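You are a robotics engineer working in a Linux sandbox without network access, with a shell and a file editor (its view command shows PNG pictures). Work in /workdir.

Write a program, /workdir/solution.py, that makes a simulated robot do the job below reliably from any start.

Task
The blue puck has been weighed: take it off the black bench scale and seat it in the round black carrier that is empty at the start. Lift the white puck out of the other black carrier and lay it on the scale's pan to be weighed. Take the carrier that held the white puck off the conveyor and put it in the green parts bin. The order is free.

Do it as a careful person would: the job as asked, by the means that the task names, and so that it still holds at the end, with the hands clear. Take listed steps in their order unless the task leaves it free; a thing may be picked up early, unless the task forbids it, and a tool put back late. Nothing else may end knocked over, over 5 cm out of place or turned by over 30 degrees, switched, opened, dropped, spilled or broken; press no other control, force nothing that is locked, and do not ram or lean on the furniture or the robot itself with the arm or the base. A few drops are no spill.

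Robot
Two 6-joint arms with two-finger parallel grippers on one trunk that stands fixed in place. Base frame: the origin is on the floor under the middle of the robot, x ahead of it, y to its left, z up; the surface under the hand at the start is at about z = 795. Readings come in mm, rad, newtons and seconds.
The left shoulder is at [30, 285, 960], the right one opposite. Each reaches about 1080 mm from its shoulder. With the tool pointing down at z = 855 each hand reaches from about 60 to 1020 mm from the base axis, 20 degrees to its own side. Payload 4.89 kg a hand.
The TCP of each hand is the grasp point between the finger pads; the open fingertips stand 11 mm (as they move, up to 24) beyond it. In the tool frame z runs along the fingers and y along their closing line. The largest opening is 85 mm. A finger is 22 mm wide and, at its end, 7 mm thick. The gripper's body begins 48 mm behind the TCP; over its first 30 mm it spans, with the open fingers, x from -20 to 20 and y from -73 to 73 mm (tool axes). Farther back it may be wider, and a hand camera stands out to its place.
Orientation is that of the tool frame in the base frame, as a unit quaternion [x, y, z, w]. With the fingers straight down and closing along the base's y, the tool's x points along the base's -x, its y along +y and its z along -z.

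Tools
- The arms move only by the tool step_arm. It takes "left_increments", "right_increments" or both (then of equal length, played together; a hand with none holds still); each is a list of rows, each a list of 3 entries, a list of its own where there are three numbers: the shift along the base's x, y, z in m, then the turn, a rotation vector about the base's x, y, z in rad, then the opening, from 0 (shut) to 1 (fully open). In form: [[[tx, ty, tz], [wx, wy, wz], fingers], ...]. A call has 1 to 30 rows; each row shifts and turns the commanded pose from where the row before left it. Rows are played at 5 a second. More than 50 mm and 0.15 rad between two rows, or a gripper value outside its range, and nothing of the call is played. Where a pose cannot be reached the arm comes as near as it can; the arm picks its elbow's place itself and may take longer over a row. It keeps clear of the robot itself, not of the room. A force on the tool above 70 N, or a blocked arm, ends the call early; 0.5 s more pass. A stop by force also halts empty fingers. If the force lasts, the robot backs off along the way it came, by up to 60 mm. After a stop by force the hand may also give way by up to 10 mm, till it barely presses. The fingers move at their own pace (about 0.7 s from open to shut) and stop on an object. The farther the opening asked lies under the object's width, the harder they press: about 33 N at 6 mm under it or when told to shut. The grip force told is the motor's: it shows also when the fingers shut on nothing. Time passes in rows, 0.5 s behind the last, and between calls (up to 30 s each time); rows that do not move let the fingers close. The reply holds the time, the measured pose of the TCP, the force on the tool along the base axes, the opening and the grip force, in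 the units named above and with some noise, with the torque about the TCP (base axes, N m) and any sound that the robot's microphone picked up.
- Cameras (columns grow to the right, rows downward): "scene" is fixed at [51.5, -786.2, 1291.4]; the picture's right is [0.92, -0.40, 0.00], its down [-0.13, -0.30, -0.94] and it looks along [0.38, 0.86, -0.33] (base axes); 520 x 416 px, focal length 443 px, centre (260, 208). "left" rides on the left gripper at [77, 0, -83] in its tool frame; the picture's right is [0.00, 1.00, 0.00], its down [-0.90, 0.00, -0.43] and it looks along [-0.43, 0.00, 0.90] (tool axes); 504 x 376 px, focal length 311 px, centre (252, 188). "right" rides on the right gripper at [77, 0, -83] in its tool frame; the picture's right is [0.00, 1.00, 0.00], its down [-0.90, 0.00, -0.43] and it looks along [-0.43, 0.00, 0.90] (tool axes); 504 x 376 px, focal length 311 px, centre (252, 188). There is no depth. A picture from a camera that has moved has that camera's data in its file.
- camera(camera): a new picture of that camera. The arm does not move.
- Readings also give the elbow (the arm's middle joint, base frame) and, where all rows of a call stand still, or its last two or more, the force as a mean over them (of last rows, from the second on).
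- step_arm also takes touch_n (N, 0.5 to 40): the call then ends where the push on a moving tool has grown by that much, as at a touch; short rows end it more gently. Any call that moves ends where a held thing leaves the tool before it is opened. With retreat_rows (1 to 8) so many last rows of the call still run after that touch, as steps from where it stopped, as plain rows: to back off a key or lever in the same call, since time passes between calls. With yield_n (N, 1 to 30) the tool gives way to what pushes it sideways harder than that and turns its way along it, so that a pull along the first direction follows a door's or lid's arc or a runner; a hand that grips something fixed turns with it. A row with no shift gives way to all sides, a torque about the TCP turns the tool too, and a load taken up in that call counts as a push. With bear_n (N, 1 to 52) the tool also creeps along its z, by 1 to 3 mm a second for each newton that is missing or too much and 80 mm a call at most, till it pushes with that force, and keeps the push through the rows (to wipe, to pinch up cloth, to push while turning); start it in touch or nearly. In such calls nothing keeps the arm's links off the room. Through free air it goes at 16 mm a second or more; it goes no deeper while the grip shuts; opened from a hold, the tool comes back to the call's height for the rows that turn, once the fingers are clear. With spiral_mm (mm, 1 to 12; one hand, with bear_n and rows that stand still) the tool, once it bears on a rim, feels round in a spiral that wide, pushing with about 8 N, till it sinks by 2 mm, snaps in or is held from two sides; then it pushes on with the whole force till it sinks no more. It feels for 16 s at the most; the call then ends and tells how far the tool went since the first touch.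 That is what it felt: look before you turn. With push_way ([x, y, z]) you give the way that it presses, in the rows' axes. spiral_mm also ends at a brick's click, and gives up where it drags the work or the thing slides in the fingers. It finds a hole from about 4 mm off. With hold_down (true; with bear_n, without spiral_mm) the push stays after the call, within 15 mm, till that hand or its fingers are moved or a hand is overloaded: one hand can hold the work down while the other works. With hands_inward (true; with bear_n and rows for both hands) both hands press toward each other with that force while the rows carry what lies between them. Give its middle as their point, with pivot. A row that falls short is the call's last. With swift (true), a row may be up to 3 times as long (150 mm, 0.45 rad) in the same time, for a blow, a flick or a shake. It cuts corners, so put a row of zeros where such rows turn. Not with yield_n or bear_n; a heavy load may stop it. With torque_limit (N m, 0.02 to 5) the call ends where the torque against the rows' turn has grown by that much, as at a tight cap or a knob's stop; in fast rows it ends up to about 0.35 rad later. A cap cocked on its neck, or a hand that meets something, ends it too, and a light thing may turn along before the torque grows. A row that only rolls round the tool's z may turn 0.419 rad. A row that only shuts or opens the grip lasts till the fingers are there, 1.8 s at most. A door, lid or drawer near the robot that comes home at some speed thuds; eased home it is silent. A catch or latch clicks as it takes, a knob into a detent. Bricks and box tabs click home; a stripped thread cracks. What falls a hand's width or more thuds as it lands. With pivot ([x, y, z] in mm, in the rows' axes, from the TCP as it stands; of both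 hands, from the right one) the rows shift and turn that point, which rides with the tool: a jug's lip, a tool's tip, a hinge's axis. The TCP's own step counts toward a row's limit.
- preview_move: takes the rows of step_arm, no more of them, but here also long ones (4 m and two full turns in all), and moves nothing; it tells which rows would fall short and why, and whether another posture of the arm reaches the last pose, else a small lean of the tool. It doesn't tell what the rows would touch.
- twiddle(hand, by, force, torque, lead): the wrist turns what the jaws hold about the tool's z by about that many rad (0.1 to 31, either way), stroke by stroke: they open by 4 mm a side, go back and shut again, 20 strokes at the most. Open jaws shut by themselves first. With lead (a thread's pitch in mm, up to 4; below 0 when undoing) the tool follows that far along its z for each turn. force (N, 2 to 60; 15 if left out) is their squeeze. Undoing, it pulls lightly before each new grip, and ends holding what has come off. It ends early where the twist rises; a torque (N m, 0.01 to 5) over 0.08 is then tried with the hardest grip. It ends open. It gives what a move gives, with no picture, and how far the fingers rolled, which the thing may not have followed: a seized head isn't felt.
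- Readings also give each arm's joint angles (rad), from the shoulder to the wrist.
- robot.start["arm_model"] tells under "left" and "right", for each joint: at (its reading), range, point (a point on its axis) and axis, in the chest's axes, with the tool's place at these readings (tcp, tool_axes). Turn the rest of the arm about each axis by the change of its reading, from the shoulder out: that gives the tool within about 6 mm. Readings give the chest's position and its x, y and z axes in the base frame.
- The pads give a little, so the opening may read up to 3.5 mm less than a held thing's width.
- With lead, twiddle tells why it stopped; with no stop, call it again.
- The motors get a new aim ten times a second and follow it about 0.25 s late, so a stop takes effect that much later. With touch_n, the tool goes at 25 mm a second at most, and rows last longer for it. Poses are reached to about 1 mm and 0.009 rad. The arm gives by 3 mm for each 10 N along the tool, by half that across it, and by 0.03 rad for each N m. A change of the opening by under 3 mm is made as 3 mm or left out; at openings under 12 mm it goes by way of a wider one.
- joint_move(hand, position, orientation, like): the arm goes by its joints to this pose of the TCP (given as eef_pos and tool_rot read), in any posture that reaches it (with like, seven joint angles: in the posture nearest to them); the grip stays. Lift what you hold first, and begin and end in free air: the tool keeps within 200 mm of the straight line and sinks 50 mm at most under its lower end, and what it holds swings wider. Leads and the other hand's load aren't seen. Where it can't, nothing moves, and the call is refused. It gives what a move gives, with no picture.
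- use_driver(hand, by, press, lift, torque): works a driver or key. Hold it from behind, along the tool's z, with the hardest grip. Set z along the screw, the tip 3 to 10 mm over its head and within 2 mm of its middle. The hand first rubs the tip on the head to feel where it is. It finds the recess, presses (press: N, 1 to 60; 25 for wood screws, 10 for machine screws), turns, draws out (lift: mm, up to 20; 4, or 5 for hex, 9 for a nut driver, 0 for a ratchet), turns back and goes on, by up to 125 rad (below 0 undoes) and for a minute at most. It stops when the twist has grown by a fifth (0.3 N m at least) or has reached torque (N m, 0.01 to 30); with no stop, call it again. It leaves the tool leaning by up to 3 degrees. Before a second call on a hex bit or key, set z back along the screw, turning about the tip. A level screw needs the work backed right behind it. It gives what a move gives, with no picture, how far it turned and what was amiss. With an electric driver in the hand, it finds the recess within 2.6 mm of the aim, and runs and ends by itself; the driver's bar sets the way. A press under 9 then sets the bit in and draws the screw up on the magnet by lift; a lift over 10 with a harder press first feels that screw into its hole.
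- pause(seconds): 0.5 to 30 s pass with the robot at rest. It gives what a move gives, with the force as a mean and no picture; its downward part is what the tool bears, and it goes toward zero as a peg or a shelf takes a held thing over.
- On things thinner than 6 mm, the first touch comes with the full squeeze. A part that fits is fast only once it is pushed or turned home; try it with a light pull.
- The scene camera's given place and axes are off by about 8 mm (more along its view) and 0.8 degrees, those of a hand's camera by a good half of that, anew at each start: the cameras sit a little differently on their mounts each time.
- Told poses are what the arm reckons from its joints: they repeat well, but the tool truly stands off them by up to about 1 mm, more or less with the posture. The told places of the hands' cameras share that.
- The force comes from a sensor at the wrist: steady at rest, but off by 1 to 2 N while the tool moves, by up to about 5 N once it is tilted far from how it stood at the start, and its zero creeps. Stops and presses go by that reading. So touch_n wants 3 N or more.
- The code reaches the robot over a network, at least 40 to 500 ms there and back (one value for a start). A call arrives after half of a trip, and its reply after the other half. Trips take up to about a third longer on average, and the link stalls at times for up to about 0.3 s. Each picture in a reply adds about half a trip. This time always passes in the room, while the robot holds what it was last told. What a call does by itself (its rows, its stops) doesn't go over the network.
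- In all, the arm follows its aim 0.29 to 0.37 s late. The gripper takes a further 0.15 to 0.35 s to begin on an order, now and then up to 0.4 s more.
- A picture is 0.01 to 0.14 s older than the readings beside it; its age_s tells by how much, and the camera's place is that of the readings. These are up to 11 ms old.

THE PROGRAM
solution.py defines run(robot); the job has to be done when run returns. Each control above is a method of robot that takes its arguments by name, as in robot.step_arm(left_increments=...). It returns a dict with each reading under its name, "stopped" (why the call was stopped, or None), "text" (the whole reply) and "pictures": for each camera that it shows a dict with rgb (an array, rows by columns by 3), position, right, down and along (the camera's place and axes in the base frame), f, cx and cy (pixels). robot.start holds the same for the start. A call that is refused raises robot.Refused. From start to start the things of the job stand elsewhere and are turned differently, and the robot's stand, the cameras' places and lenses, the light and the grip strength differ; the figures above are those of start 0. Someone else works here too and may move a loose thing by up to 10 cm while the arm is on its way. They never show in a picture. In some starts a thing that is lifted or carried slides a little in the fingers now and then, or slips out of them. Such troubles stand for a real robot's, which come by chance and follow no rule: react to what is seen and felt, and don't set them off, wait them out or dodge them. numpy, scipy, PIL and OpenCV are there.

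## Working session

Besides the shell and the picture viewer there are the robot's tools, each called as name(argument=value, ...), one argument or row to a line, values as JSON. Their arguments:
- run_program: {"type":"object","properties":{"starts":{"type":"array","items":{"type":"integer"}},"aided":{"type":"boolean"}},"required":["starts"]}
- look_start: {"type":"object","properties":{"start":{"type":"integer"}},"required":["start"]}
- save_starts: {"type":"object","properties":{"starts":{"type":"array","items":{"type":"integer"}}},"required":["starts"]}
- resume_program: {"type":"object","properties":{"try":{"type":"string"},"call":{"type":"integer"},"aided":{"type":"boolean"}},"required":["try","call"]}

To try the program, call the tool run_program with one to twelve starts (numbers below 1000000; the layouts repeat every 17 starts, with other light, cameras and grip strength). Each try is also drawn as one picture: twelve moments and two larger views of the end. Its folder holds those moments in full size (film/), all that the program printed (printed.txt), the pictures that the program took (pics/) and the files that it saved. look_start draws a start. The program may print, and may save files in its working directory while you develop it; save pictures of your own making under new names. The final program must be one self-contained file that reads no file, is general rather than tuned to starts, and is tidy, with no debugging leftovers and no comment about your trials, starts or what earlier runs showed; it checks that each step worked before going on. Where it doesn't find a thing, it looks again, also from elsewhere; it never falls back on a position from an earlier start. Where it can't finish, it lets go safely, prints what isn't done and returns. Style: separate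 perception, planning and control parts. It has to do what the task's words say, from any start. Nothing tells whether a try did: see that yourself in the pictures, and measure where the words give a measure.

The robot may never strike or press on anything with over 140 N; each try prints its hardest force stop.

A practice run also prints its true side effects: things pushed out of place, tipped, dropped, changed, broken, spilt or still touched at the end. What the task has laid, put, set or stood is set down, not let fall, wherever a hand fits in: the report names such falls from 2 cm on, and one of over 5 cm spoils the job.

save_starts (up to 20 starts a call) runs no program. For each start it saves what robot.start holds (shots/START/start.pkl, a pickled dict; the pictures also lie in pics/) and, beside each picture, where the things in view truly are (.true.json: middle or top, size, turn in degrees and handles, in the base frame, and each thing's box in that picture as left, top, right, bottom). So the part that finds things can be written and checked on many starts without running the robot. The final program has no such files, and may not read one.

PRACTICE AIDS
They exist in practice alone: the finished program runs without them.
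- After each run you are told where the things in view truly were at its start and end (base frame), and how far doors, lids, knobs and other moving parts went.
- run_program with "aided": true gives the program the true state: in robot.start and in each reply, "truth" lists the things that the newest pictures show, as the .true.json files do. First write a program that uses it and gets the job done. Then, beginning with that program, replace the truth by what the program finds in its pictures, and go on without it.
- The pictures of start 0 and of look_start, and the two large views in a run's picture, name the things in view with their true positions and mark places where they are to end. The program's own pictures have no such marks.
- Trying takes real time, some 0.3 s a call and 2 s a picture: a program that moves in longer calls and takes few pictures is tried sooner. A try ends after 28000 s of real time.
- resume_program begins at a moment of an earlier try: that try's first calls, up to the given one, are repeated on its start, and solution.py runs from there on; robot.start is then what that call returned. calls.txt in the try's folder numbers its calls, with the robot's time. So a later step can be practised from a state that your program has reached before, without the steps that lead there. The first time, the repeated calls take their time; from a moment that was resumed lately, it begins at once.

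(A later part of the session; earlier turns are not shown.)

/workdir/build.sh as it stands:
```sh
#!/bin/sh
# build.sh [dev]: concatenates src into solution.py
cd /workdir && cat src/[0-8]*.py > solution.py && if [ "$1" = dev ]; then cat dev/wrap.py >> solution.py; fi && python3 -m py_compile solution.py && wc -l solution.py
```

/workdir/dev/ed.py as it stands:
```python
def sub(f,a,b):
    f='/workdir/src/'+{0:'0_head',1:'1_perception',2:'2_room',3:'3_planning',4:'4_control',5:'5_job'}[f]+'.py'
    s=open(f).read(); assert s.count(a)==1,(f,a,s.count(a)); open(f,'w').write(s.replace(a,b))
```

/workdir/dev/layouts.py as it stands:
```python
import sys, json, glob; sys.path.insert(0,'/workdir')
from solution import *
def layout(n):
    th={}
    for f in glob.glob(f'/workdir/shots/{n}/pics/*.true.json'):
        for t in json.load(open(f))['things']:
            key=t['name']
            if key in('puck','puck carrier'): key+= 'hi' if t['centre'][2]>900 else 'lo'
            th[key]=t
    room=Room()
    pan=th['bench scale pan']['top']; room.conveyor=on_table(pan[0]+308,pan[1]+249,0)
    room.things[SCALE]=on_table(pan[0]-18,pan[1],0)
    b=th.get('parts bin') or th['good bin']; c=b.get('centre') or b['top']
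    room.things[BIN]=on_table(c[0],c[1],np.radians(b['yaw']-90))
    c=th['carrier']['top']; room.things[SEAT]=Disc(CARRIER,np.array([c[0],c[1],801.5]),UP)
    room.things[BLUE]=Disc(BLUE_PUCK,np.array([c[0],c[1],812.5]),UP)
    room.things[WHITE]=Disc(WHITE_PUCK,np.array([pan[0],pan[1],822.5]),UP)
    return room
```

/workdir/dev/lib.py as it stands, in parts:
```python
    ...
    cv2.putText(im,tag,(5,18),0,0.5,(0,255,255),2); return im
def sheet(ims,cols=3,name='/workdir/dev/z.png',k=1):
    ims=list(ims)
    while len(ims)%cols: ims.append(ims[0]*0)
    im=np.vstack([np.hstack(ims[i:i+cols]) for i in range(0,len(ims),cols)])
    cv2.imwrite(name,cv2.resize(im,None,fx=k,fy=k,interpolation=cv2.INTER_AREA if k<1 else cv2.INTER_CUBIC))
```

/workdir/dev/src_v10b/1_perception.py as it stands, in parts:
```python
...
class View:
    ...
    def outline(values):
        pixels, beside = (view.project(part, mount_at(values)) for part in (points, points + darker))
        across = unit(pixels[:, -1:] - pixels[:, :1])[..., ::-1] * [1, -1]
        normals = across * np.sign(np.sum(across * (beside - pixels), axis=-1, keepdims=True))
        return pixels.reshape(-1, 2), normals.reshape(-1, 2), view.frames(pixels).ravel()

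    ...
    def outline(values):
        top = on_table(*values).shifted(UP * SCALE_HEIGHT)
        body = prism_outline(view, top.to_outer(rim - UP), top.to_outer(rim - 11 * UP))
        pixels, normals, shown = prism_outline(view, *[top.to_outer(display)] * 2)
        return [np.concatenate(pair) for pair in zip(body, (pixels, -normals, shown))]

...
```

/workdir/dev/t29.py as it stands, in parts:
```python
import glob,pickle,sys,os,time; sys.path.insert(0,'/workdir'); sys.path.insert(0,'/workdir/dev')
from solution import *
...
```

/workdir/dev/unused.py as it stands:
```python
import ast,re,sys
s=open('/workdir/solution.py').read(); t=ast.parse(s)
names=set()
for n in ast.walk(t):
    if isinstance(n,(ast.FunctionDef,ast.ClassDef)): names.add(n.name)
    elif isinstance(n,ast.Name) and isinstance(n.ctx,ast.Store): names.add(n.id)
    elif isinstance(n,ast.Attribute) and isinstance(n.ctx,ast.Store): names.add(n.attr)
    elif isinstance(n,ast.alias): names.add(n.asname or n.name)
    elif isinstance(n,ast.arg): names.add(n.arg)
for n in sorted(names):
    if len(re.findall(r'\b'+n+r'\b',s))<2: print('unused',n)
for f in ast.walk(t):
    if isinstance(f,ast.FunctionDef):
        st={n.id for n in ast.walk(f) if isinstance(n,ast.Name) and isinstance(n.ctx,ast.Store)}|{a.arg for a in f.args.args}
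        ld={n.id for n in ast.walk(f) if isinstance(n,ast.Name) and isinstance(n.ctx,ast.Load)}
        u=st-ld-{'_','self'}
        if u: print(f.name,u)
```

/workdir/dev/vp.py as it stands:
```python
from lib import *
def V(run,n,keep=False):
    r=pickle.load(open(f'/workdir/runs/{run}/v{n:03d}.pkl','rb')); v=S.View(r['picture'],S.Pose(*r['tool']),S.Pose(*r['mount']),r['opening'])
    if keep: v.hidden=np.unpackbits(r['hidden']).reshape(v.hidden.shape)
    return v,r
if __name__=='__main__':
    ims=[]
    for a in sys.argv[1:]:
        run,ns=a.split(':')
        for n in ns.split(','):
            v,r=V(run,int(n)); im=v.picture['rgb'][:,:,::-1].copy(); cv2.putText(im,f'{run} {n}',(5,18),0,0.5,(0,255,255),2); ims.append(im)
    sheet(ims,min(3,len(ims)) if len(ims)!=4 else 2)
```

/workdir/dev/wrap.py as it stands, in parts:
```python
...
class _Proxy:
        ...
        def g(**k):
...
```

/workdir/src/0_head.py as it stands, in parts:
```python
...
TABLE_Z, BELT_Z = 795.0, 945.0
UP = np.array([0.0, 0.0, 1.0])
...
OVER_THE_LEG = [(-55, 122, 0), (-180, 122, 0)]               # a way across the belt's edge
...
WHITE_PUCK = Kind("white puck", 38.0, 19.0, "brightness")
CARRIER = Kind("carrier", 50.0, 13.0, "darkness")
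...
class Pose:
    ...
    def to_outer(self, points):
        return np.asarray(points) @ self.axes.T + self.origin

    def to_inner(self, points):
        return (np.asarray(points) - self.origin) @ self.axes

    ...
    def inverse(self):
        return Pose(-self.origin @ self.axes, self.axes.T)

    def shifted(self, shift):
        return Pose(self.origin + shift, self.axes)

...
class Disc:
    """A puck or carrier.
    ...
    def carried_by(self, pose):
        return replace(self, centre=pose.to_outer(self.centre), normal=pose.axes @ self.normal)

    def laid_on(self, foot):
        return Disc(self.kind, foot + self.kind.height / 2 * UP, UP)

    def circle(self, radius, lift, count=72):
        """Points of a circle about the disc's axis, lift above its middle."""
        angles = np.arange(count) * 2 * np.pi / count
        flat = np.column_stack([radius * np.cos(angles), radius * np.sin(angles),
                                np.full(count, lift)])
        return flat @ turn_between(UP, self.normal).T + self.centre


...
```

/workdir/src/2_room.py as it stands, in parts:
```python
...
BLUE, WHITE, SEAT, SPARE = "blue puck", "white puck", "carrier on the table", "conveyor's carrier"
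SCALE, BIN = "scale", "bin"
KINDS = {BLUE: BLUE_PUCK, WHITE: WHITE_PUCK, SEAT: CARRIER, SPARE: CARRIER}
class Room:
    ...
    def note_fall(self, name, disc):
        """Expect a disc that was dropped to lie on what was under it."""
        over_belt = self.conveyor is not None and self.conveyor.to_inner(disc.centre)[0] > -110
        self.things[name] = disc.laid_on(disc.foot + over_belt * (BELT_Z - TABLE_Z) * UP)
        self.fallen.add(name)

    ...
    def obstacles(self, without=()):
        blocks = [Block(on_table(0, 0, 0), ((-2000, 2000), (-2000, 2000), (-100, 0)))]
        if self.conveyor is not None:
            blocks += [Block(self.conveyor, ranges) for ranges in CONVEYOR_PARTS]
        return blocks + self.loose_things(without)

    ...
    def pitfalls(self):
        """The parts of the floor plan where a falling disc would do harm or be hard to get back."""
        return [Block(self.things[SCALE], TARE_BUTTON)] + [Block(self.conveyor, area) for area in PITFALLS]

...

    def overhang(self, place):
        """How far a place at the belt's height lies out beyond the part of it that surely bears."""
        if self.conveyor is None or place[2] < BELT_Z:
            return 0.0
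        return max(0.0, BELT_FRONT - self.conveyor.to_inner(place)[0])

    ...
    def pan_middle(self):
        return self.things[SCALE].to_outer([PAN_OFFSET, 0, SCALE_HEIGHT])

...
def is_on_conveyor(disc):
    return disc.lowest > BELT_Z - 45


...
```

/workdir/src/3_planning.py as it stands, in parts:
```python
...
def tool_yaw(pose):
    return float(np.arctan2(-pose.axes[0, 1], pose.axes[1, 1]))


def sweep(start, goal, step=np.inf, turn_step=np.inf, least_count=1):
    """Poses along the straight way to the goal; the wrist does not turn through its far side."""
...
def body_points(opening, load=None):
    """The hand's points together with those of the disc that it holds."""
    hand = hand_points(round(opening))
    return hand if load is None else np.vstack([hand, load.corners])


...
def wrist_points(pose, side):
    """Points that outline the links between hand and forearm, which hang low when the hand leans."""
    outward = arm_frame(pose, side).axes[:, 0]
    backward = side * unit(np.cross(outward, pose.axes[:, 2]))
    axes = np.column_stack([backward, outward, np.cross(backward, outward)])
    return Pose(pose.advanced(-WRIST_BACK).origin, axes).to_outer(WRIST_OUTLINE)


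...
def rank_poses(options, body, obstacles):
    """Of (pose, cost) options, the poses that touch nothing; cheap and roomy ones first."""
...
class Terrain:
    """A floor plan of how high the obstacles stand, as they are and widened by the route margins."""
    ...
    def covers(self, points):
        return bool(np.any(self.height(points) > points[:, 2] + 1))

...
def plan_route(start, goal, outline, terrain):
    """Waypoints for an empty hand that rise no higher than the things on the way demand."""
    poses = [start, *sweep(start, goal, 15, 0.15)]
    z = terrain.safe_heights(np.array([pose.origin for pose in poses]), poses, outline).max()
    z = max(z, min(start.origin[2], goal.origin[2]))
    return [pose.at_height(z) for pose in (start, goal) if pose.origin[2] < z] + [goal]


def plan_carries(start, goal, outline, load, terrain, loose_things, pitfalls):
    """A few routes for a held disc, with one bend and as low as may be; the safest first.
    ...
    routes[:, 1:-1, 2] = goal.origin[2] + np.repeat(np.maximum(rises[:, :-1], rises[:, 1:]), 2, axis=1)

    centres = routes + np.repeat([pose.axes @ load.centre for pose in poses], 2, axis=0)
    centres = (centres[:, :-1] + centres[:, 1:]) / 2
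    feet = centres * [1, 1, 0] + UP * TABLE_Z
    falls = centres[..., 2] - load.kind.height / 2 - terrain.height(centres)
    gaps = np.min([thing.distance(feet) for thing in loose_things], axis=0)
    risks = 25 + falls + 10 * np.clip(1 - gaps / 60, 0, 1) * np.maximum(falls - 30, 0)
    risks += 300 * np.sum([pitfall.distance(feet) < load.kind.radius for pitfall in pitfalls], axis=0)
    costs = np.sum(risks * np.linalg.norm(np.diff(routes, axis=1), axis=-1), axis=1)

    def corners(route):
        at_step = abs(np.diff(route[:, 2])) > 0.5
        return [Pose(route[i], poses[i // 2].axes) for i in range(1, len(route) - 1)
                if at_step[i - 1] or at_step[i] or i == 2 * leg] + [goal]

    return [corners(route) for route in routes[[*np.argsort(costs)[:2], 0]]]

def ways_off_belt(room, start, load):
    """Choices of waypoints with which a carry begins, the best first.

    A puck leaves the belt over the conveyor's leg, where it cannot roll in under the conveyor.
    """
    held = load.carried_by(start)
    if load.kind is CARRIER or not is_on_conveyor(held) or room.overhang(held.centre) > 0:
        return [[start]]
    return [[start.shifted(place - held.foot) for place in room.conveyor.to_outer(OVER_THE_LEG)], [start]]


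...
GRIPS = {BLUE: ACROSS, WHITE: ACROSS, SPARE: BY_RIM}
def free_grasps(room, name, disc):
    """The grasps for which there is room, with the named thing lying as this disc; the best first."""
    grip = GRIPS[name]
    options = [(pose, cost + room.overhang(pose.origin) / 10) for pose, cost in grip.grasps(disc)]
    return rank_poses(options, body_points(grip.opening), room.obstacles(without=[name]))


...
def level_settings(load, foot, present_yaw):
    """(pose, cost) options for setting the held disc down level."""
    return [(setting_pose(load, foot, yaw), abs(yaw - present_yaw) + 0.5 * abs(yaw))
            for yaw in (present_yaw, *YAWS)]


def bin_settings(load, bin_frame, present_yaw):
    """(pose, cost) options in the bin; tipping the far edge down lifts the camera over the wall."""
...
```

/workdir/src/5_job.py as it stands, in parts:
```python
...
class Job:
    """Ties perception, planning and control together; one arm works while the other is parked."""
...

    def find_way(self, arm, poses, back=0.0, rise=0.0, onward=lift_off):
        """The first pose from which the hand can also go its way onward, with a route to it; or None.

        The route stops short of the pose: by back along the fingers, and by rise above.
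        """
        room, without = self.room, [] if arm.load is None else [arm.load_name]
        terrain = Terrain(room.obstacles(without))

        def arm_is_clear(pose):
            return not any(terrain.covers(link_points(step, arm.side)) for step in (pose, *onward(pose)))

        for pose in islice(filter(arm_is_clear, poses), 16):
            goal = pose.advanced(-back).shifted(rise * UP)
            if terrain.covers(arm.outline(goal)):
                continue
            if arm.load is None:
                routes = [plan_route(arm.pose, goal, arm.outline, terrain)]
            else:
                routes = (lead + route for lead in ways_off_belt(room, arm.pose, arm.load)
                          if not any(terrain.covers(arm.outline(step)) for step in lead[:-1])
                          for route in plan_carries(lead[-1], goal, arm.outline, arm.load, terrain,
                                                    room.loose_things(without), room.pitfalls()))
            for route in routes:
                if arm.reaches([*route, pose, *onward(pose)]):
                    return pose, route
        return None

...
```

```bash
cd /workdir/dev; cat > e2.py <<'E'
from ed import sub
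sub(3, '''def ways_off_belt(room, start, load):
    """Choices of waypoints with which a carry begins, the best first.

    A puck leaves the belt over the conveyor's leg, where it cannot roll in under the conveyor.
    """
    held = load.carried_by(start)
    if load.kind is CARRIER or not is_on_conveyor(held) or room.overhang(held.centre) > 0:
        return [[start]]
    return [[start.shifted(place - held.foot) for place in room.conveyor.to_outer(OVER_THE_LEG)], [start]]
''', '''def way_off_belt(room, start, load):
    """For a puck held over the belt, waypoints across the conveyor's leg, where it cannot roll in under."""
    held = load.carried_by(start)
    if load.kind is CARRIER or not (room.is_over_belt(held) and is_on_conveyor(held)):
        return []
    return [start.shifted(place - held.foot) for place in room.conveyor.to_outer(OVER_THE_LEG)]
''')
sub(2, '''        over_belt = self.conveyor is not None and self.conveyor.to_inner(disc.centre)[0] > -110
        self.things[name] = disc.laid_on(disc.foot + over_belt * (BELT_Z - TABLE_Z) * UP)
''', '''        self.things[name] = disc.laid_on(disc.foot + self.is_over_belt(disc) * (BELT_Z - TABLE_Z) * UP)
''')
sub(2, '''    def overhang(self, place):''', '''    def is_over_belt(self, disc):
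        return self.conveyor is not None and self.conveyor.to_inner(disc.centre)[0] > -110

    def overhang(self, place):''')
sub(5, '''            if arm.load is None:
                routes = [plan_route(arm.pose, goal, arm.outline, terrain)]
            else:
                routes = (lead + route for lead in ways_off_belt(room, arm.pose, arm.load)
                          if not any(terrain.covers(arm.outline(step)) for step in lead[:-1])
                          for route in plan_carries(lead[-1], goal, arm.outline, arm.load, terrain,
                                                    room.loose_things(without), room.pitfalls()))
            for route in routes:
''', '''            for route in self.routes(arm, goal, terrain):
''')
sub(5, '''    def find_way(self, arm, poses''', '''    def routes(self, arm, goal, terrain):
        """Routes to the goal for the hand and what it holds; the best first."""
        if arm.load is None:
            yield plan_route(arm.pose, goal, arm.outline, terrain)
            return
        carries = partial(plan_carries, goal=goal, outline=arm.outline, load=arm.load, terrain=terrain,
                          loose_things=self.room.loose_things([arm.load_name]), pitfalls=self.room.pitfalls())
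        lead = way_off_belt(self.room, arm.pose, arm.load)
        if lead and not any(terrain.covers(arm.outline(pose)) for pose in lead):
            yield from (lead + route for route in carries(lead[-1]))
        yield from carries(arm.pose)

    def find_way(self, arm, poses''')
sub(5, '''        room, without = self.room, [] if arm.load is None else [arm.load_name]
        terrain = Terrain(room.obstacles(without))
''', '''        terrain = Terrain(self.room.obstacles(without=[] if arm.load is None else [arm.load_name]))
''')
E
PYTHONPATH=. python3 e2.py; cd ..; ./build.sh
cat > dev/t31.py <<'E'
import sys; sys.path.insert(0,'/workdir/dev')
from layouts import *
from types import SimpleNamespace
tiles=[]
for n in range(17):
    room=layout(n); W=room.conveyor.origin
    img=np.full((450,400,3),255,np.uint8)
    def px(p): q=(np.asarray(p)-W); return (int(-q[1]*0.45+170), int(-q[0]*0.55+70))
    def poly(b,col):
        cv2.polylines(img,[cv2.convexHull(np.array([px(p) for p in b.corners],np.int32))],True,col,1)
    for b in room.obstacles()[1:]: poly(b,(120,120,120))
    for b in room.pitfalls(): poly(b,(0,160,255))
    for name in (WHITE,SPARE):
        disc=Disc(KINDS[name],W+UP*(150+(17.5 if name==WHITE else 6.5)),UP)
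        room.things[name]=disc
        gs=free_grasps(room,name,disc); g=[g for g in gs if 0.1<np.arccos(-g.axes[2,2])<0.3 and g.axes[0,2]>0][0]
        load=disc.carried_by(g.inverse()); load=replace(load,normal=-np.sign(load.normal[2])*load.normal)
        start=g.shifted(20*UP); op=76 if name==WHITE else 11
        arm=SimpleNamespace(pose=start,load=load,load_name=name,outline=lambda p:np.vstack([p.to_outer(body_points(op,load)),wrist_points(p,1)]))
        opts=level_settings(load,room.pan_middle(),tool_yaw(start)) if name==WHITE else bin_settings(load,room.things[BIN],tool_yaw(start))
        obs=room.obstacles([name]); body=np.vstack([body_points(op,load),body_points(GRIPS[name].opening)])
        pose=rank_poses([(p.shifted(2*UP),c) for p,c in opts],body,obs)[0]
        goal=pose.shifted(UP*(20 if name==WHITE else 145))
        route=next(Job.routes(SimpleNamespace(room=room),arm,goal,Terrain(obs)))
        ps=[start]
        for w in route: ps+=sweep(ps[-1],w,10,0.1)
        for p in ps:
            c=load.carried_by(p); h=c.lowest-795
            cv2.circle(img,px(c.centre),2,((255,0,0) if h>100 else (0,180,0)) if name==WHITE else (0,0,255),-1)
        if name==WHITE: room.things[WHITE]=Disc(WHITE_PUCK,room.pan_middle()+9.5*UP,UP)
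    cv2.putText(img,str(n),(5,440),0,0.7,(0,0,0),2); tiles.append(img)
tiles.append(np.full_like(img,255))
cv2.imwrite('/workdir/dev/z.png',np.vstack([np.hstack(tiles[i:i+6]) for i in (0,6,12)])[::1,::1])
E
python3 dev/t31.py
```

```text
1876 solution.py
```

View /workdir/dev/z.png

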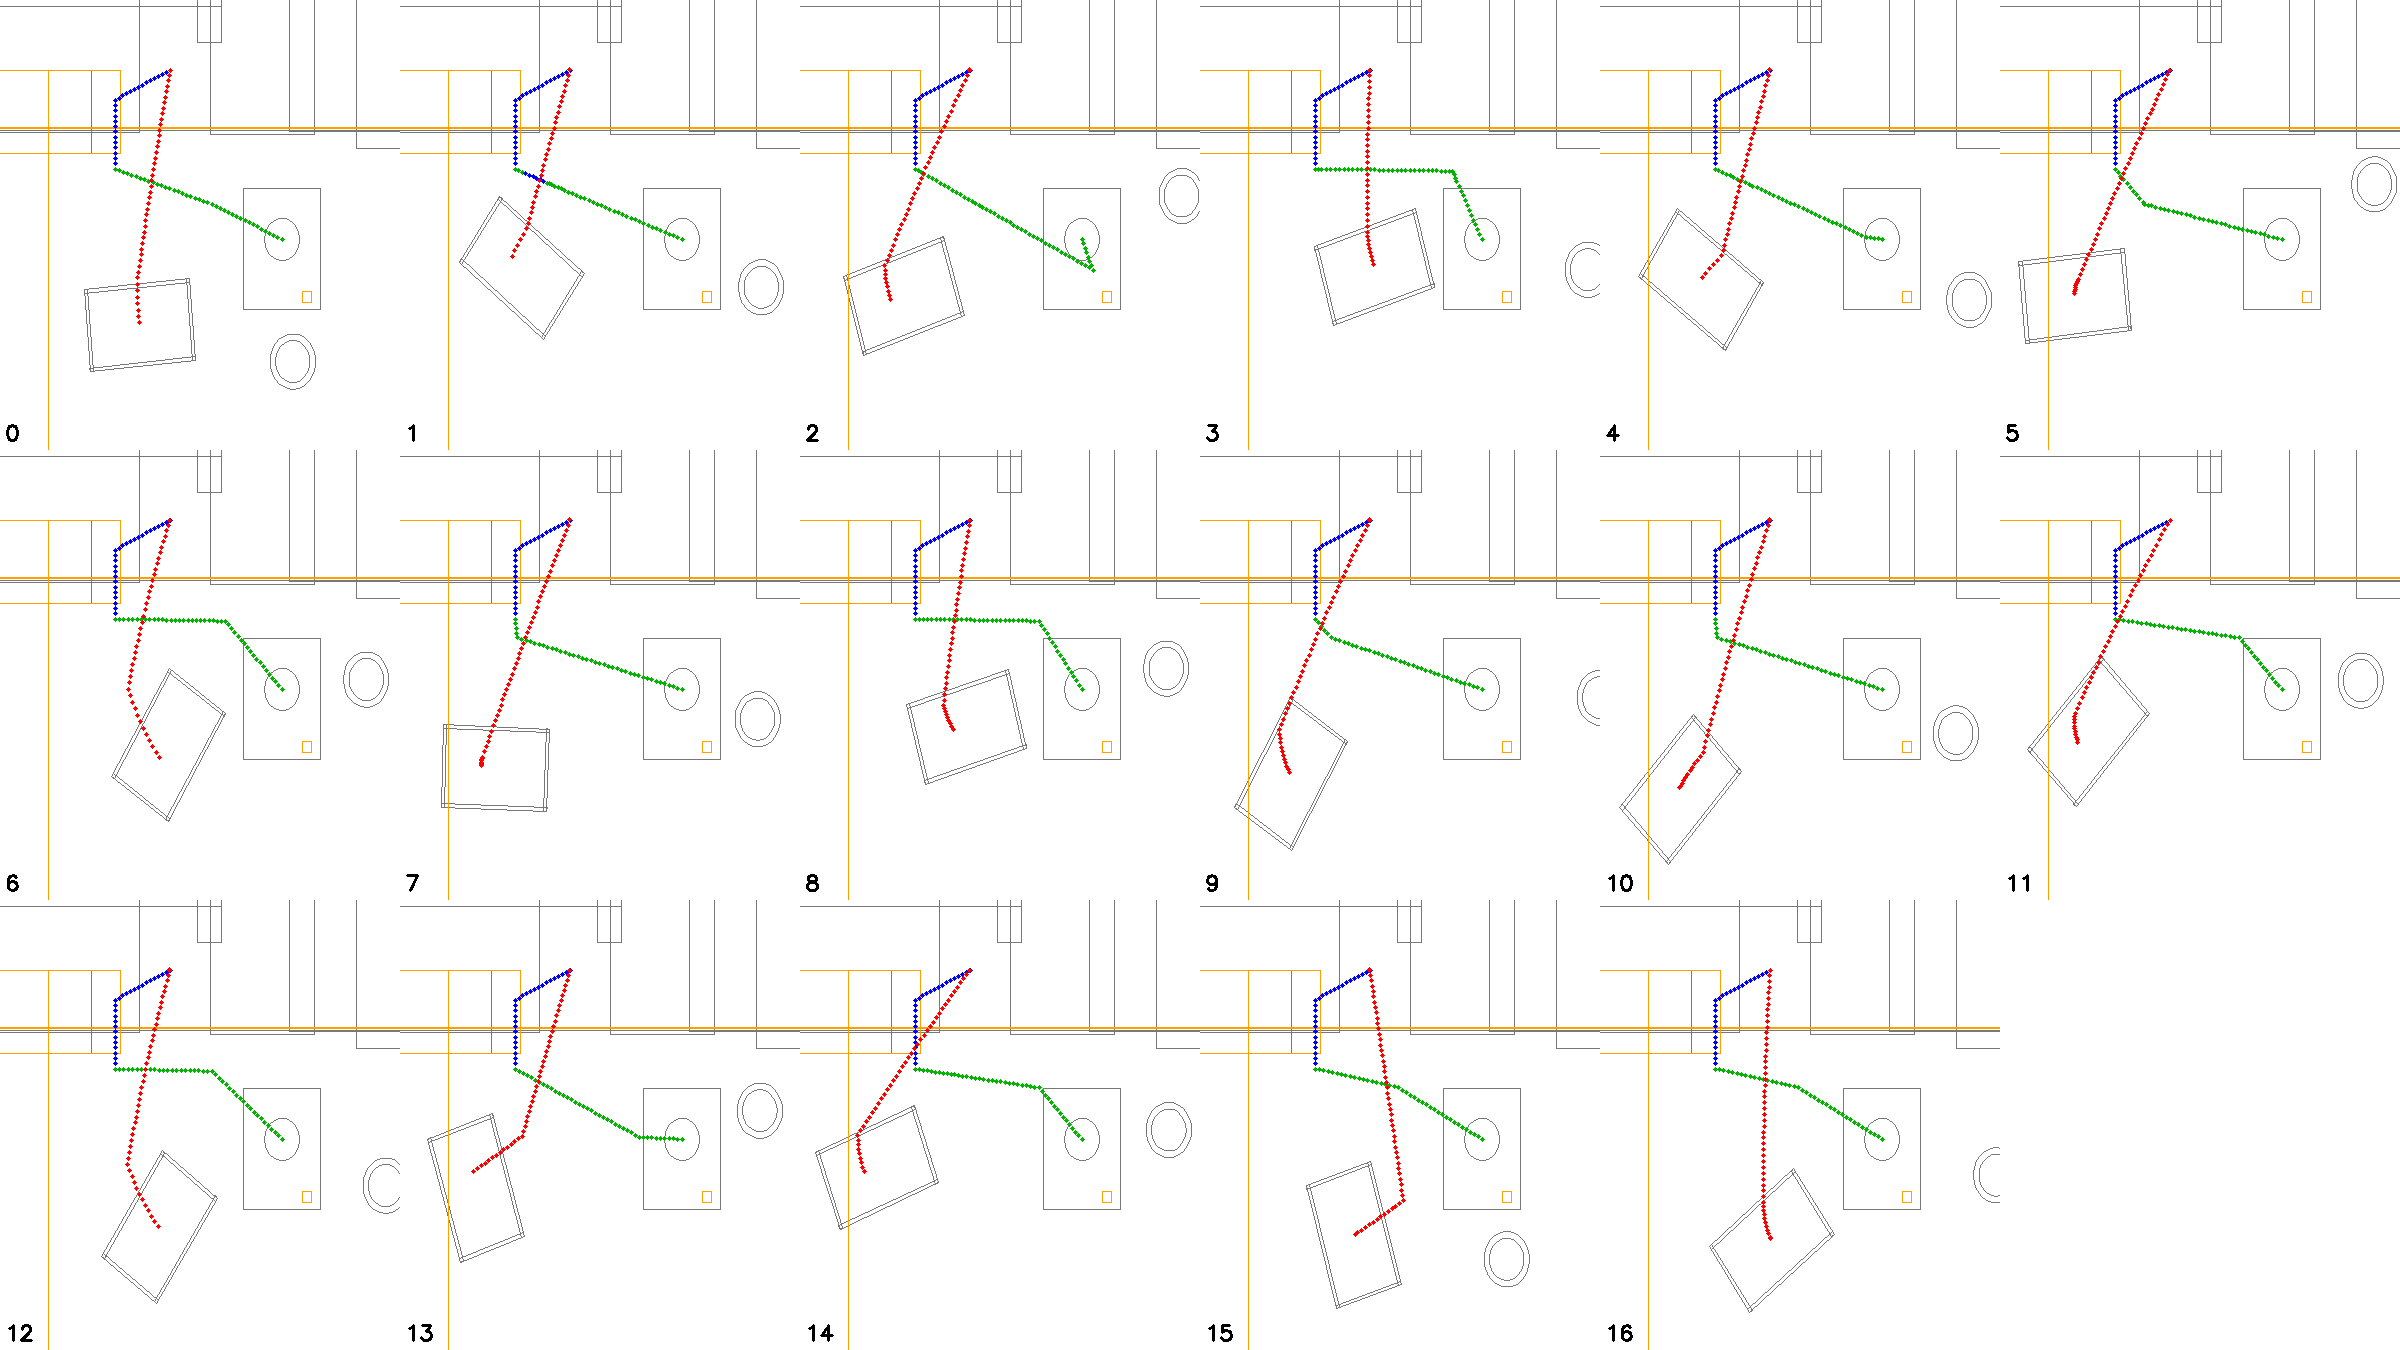

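```bash
cd /workdir; sed -i 's/risks += 300 \* np.sum/risks += 1000 * np.sum/' src/3_planning.py; ./build.sh; python3 dev/t31.py; python3 - <<'E'
import cv2,numpy as np
a=cv2.imread('/workdir/dev/z.png'); cv2.imwrite('/workdir/dev/z.png',cv2.resize(a,None,fx=0.6,fy=0.6,interpolation=cv2.INTER_AREA))
E
ls runs/074_start146/ | head -30; grep -n "spot bin" runs/074_start1*/log.txt | awk -F: '!s[$1]++' | cut -c1-120; grep -m1 "spot white" runs/074_start1*/log.txt | cut -c1-100
```

```text
1876 solution.py
calls.txt
film
film.png
log.txt
pics
printed.txt
solution.py
v000.pkl
v001.pkl
v002.pkl
v003.pkl
v004.pkl
v005.pkl
v006.pkl
v007.pkl
v008.pkl
v009.pkl
v010.pkl
v011.pkl
v012.pkl
v013.pkl
v014.pkl
v015.pkl
v016.pkl
v017.pkl
v018.pkl
v019.pkl
v020.pkl
v021.pkl
v022.pkl
runs/074_start146/log.txt:9:   spot bin [356.3, 313.2, 795.0] yaw 136.8 0.1s
runs/074_start147/log.txt:9:   spot bin [412.8, 296.5, 795.0] yaw -44.7 0.2s
runs/074_start148/log.txt:9:   spot bin [435.2, 130.8, 795.0] yaw 144.1 0.2s
runs/074_start149/log.txt:9:   spot bin [516.2, 432.9, 795.0] yaw -162.2 0.2s
runs/074_start150/log.txt:9:   spot bin [539.6, 371.8, 795.0] yaw -69.8 0.2s
runs/074_start151/log.txt:9:   spot bin [414.8, 150.6, 795.0] yaw 16.4 0.3s
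runs/074_start152/log.txt:9:   spot bin [305.1, 107.7, 795.0] yaw 127.1 0.2s
runs/074_start153/log.txt:9:   spot bin [331.0, 181.3, 795.0] yaw 95.2 0.3s
runs/074_start154/log.txt:9:   spot bin [491.9, 324.6, 795.0] yaw -127.4 0.2s
runs/074_start155/log.txt:9:   spot bin [438.5, 260.0, 795.0] yaw -71.9 0.3s
runs/074_start156/log.txt:9:   spot bin [497.3, 153.3, 795.0] yaw 106.3 0.2s
runs/074_start157/log.txt:9:   spot bin [471.7, 366.8, 795.0] yaw 54.9 0.1s
runs/074_start146/log.txt:   spot white puck [846.1, 114.0, 963.0] tilt 0 sup 1.00 1.9s
runs/074_start147/log.txt:   spot white puck [795.4, 113.4, 962.2] tilt 0 sup 1.00 1.9s
runs/074_start148/log.txt:   spot white puck [896.0, 112.8, 962.0] tilt 0 sup 1.00 1.7s
runs/074_start149/log.txt:   spot white puck [894.8, 216.9, 960.2] tilt 0 sup 1.00 1.6s
runs/074_start150/log.txt:   spot white puck [895.7, 163.1, 959.6] tilt 0 sup 1.00 1.8s
runs/074_start151/log.txt:   spot white puck [897.6, 113.7, 960.9] tilt 0 sup 1.00 1.7s
runs/074_start152/log.txt:   spot white puck [795.2, 113.3, 962.8] tilt 0 sup 1.00 1.9s
runs/074_start153/log.txt:   spot white puck [793.9, 113.5, 964.5] tilt 0 sup 1.00 1.4s
runs/074_start154/log.txt:   spot white puck [846.3, 214.6, 962.9] tilt 0 sup 1.00 1.4s
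runs/074_start155/log.txt:   spot white puck [845.2, 112.3, 963.0] tilt 0 sup 1.00 1.5s
runs/074_start156/log.txt:   spot white puck [847.7, 166.1, 962.6] tilt 0 sup 1.00 1.5s
runs/074_start157/log.txt:   spot white puck [846.7, 212.0, 962.0] tilt 0 sup 1.00 1.6s
```

View /workdir/dev/z.png

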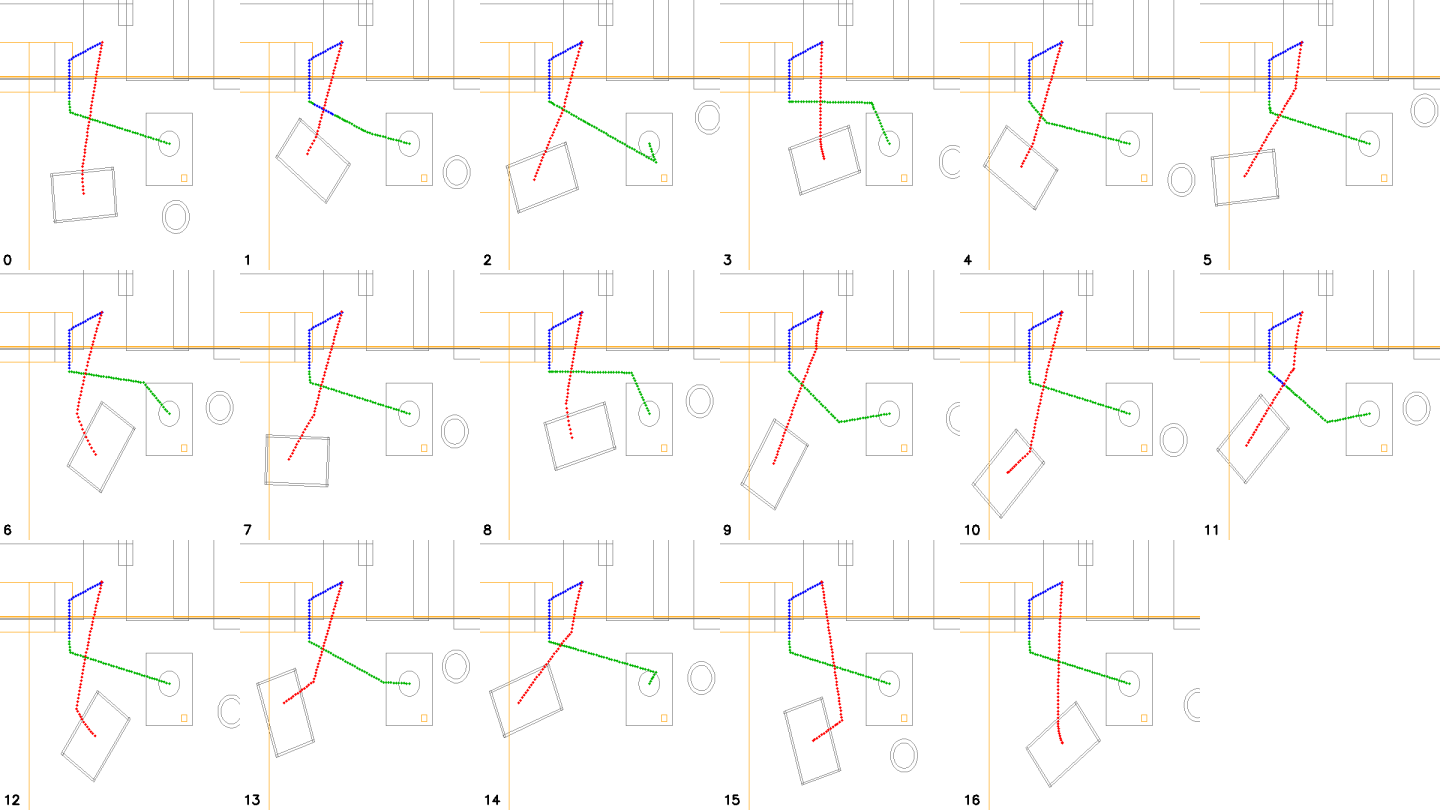

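```bash
cd /workdir/dev; python3 vp.py 074_start146:1,2 074_start149:1,2
```

```text
(no output)
```

View /workdir/dev/z.png

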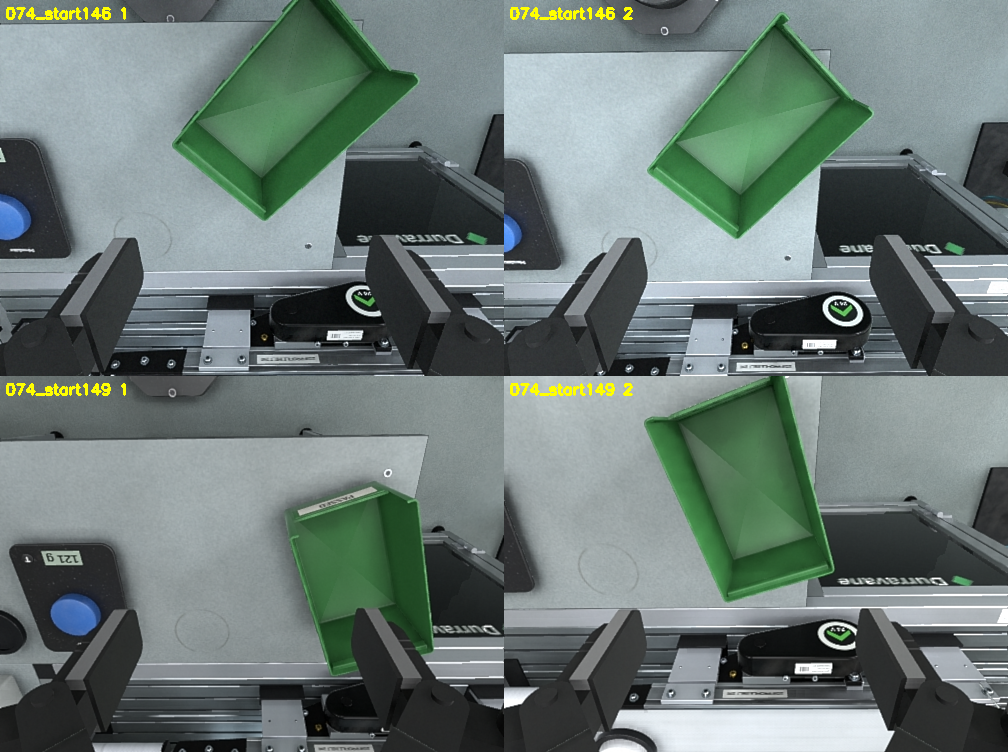

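```bash
cd /workdir; awk 'length>110' src/*.py; python3 dev/unused.py; cp -r src dev/src_v11a; ./build.sh dev
```

```text
unused __matmul__
unused run
1930 solution.py
```

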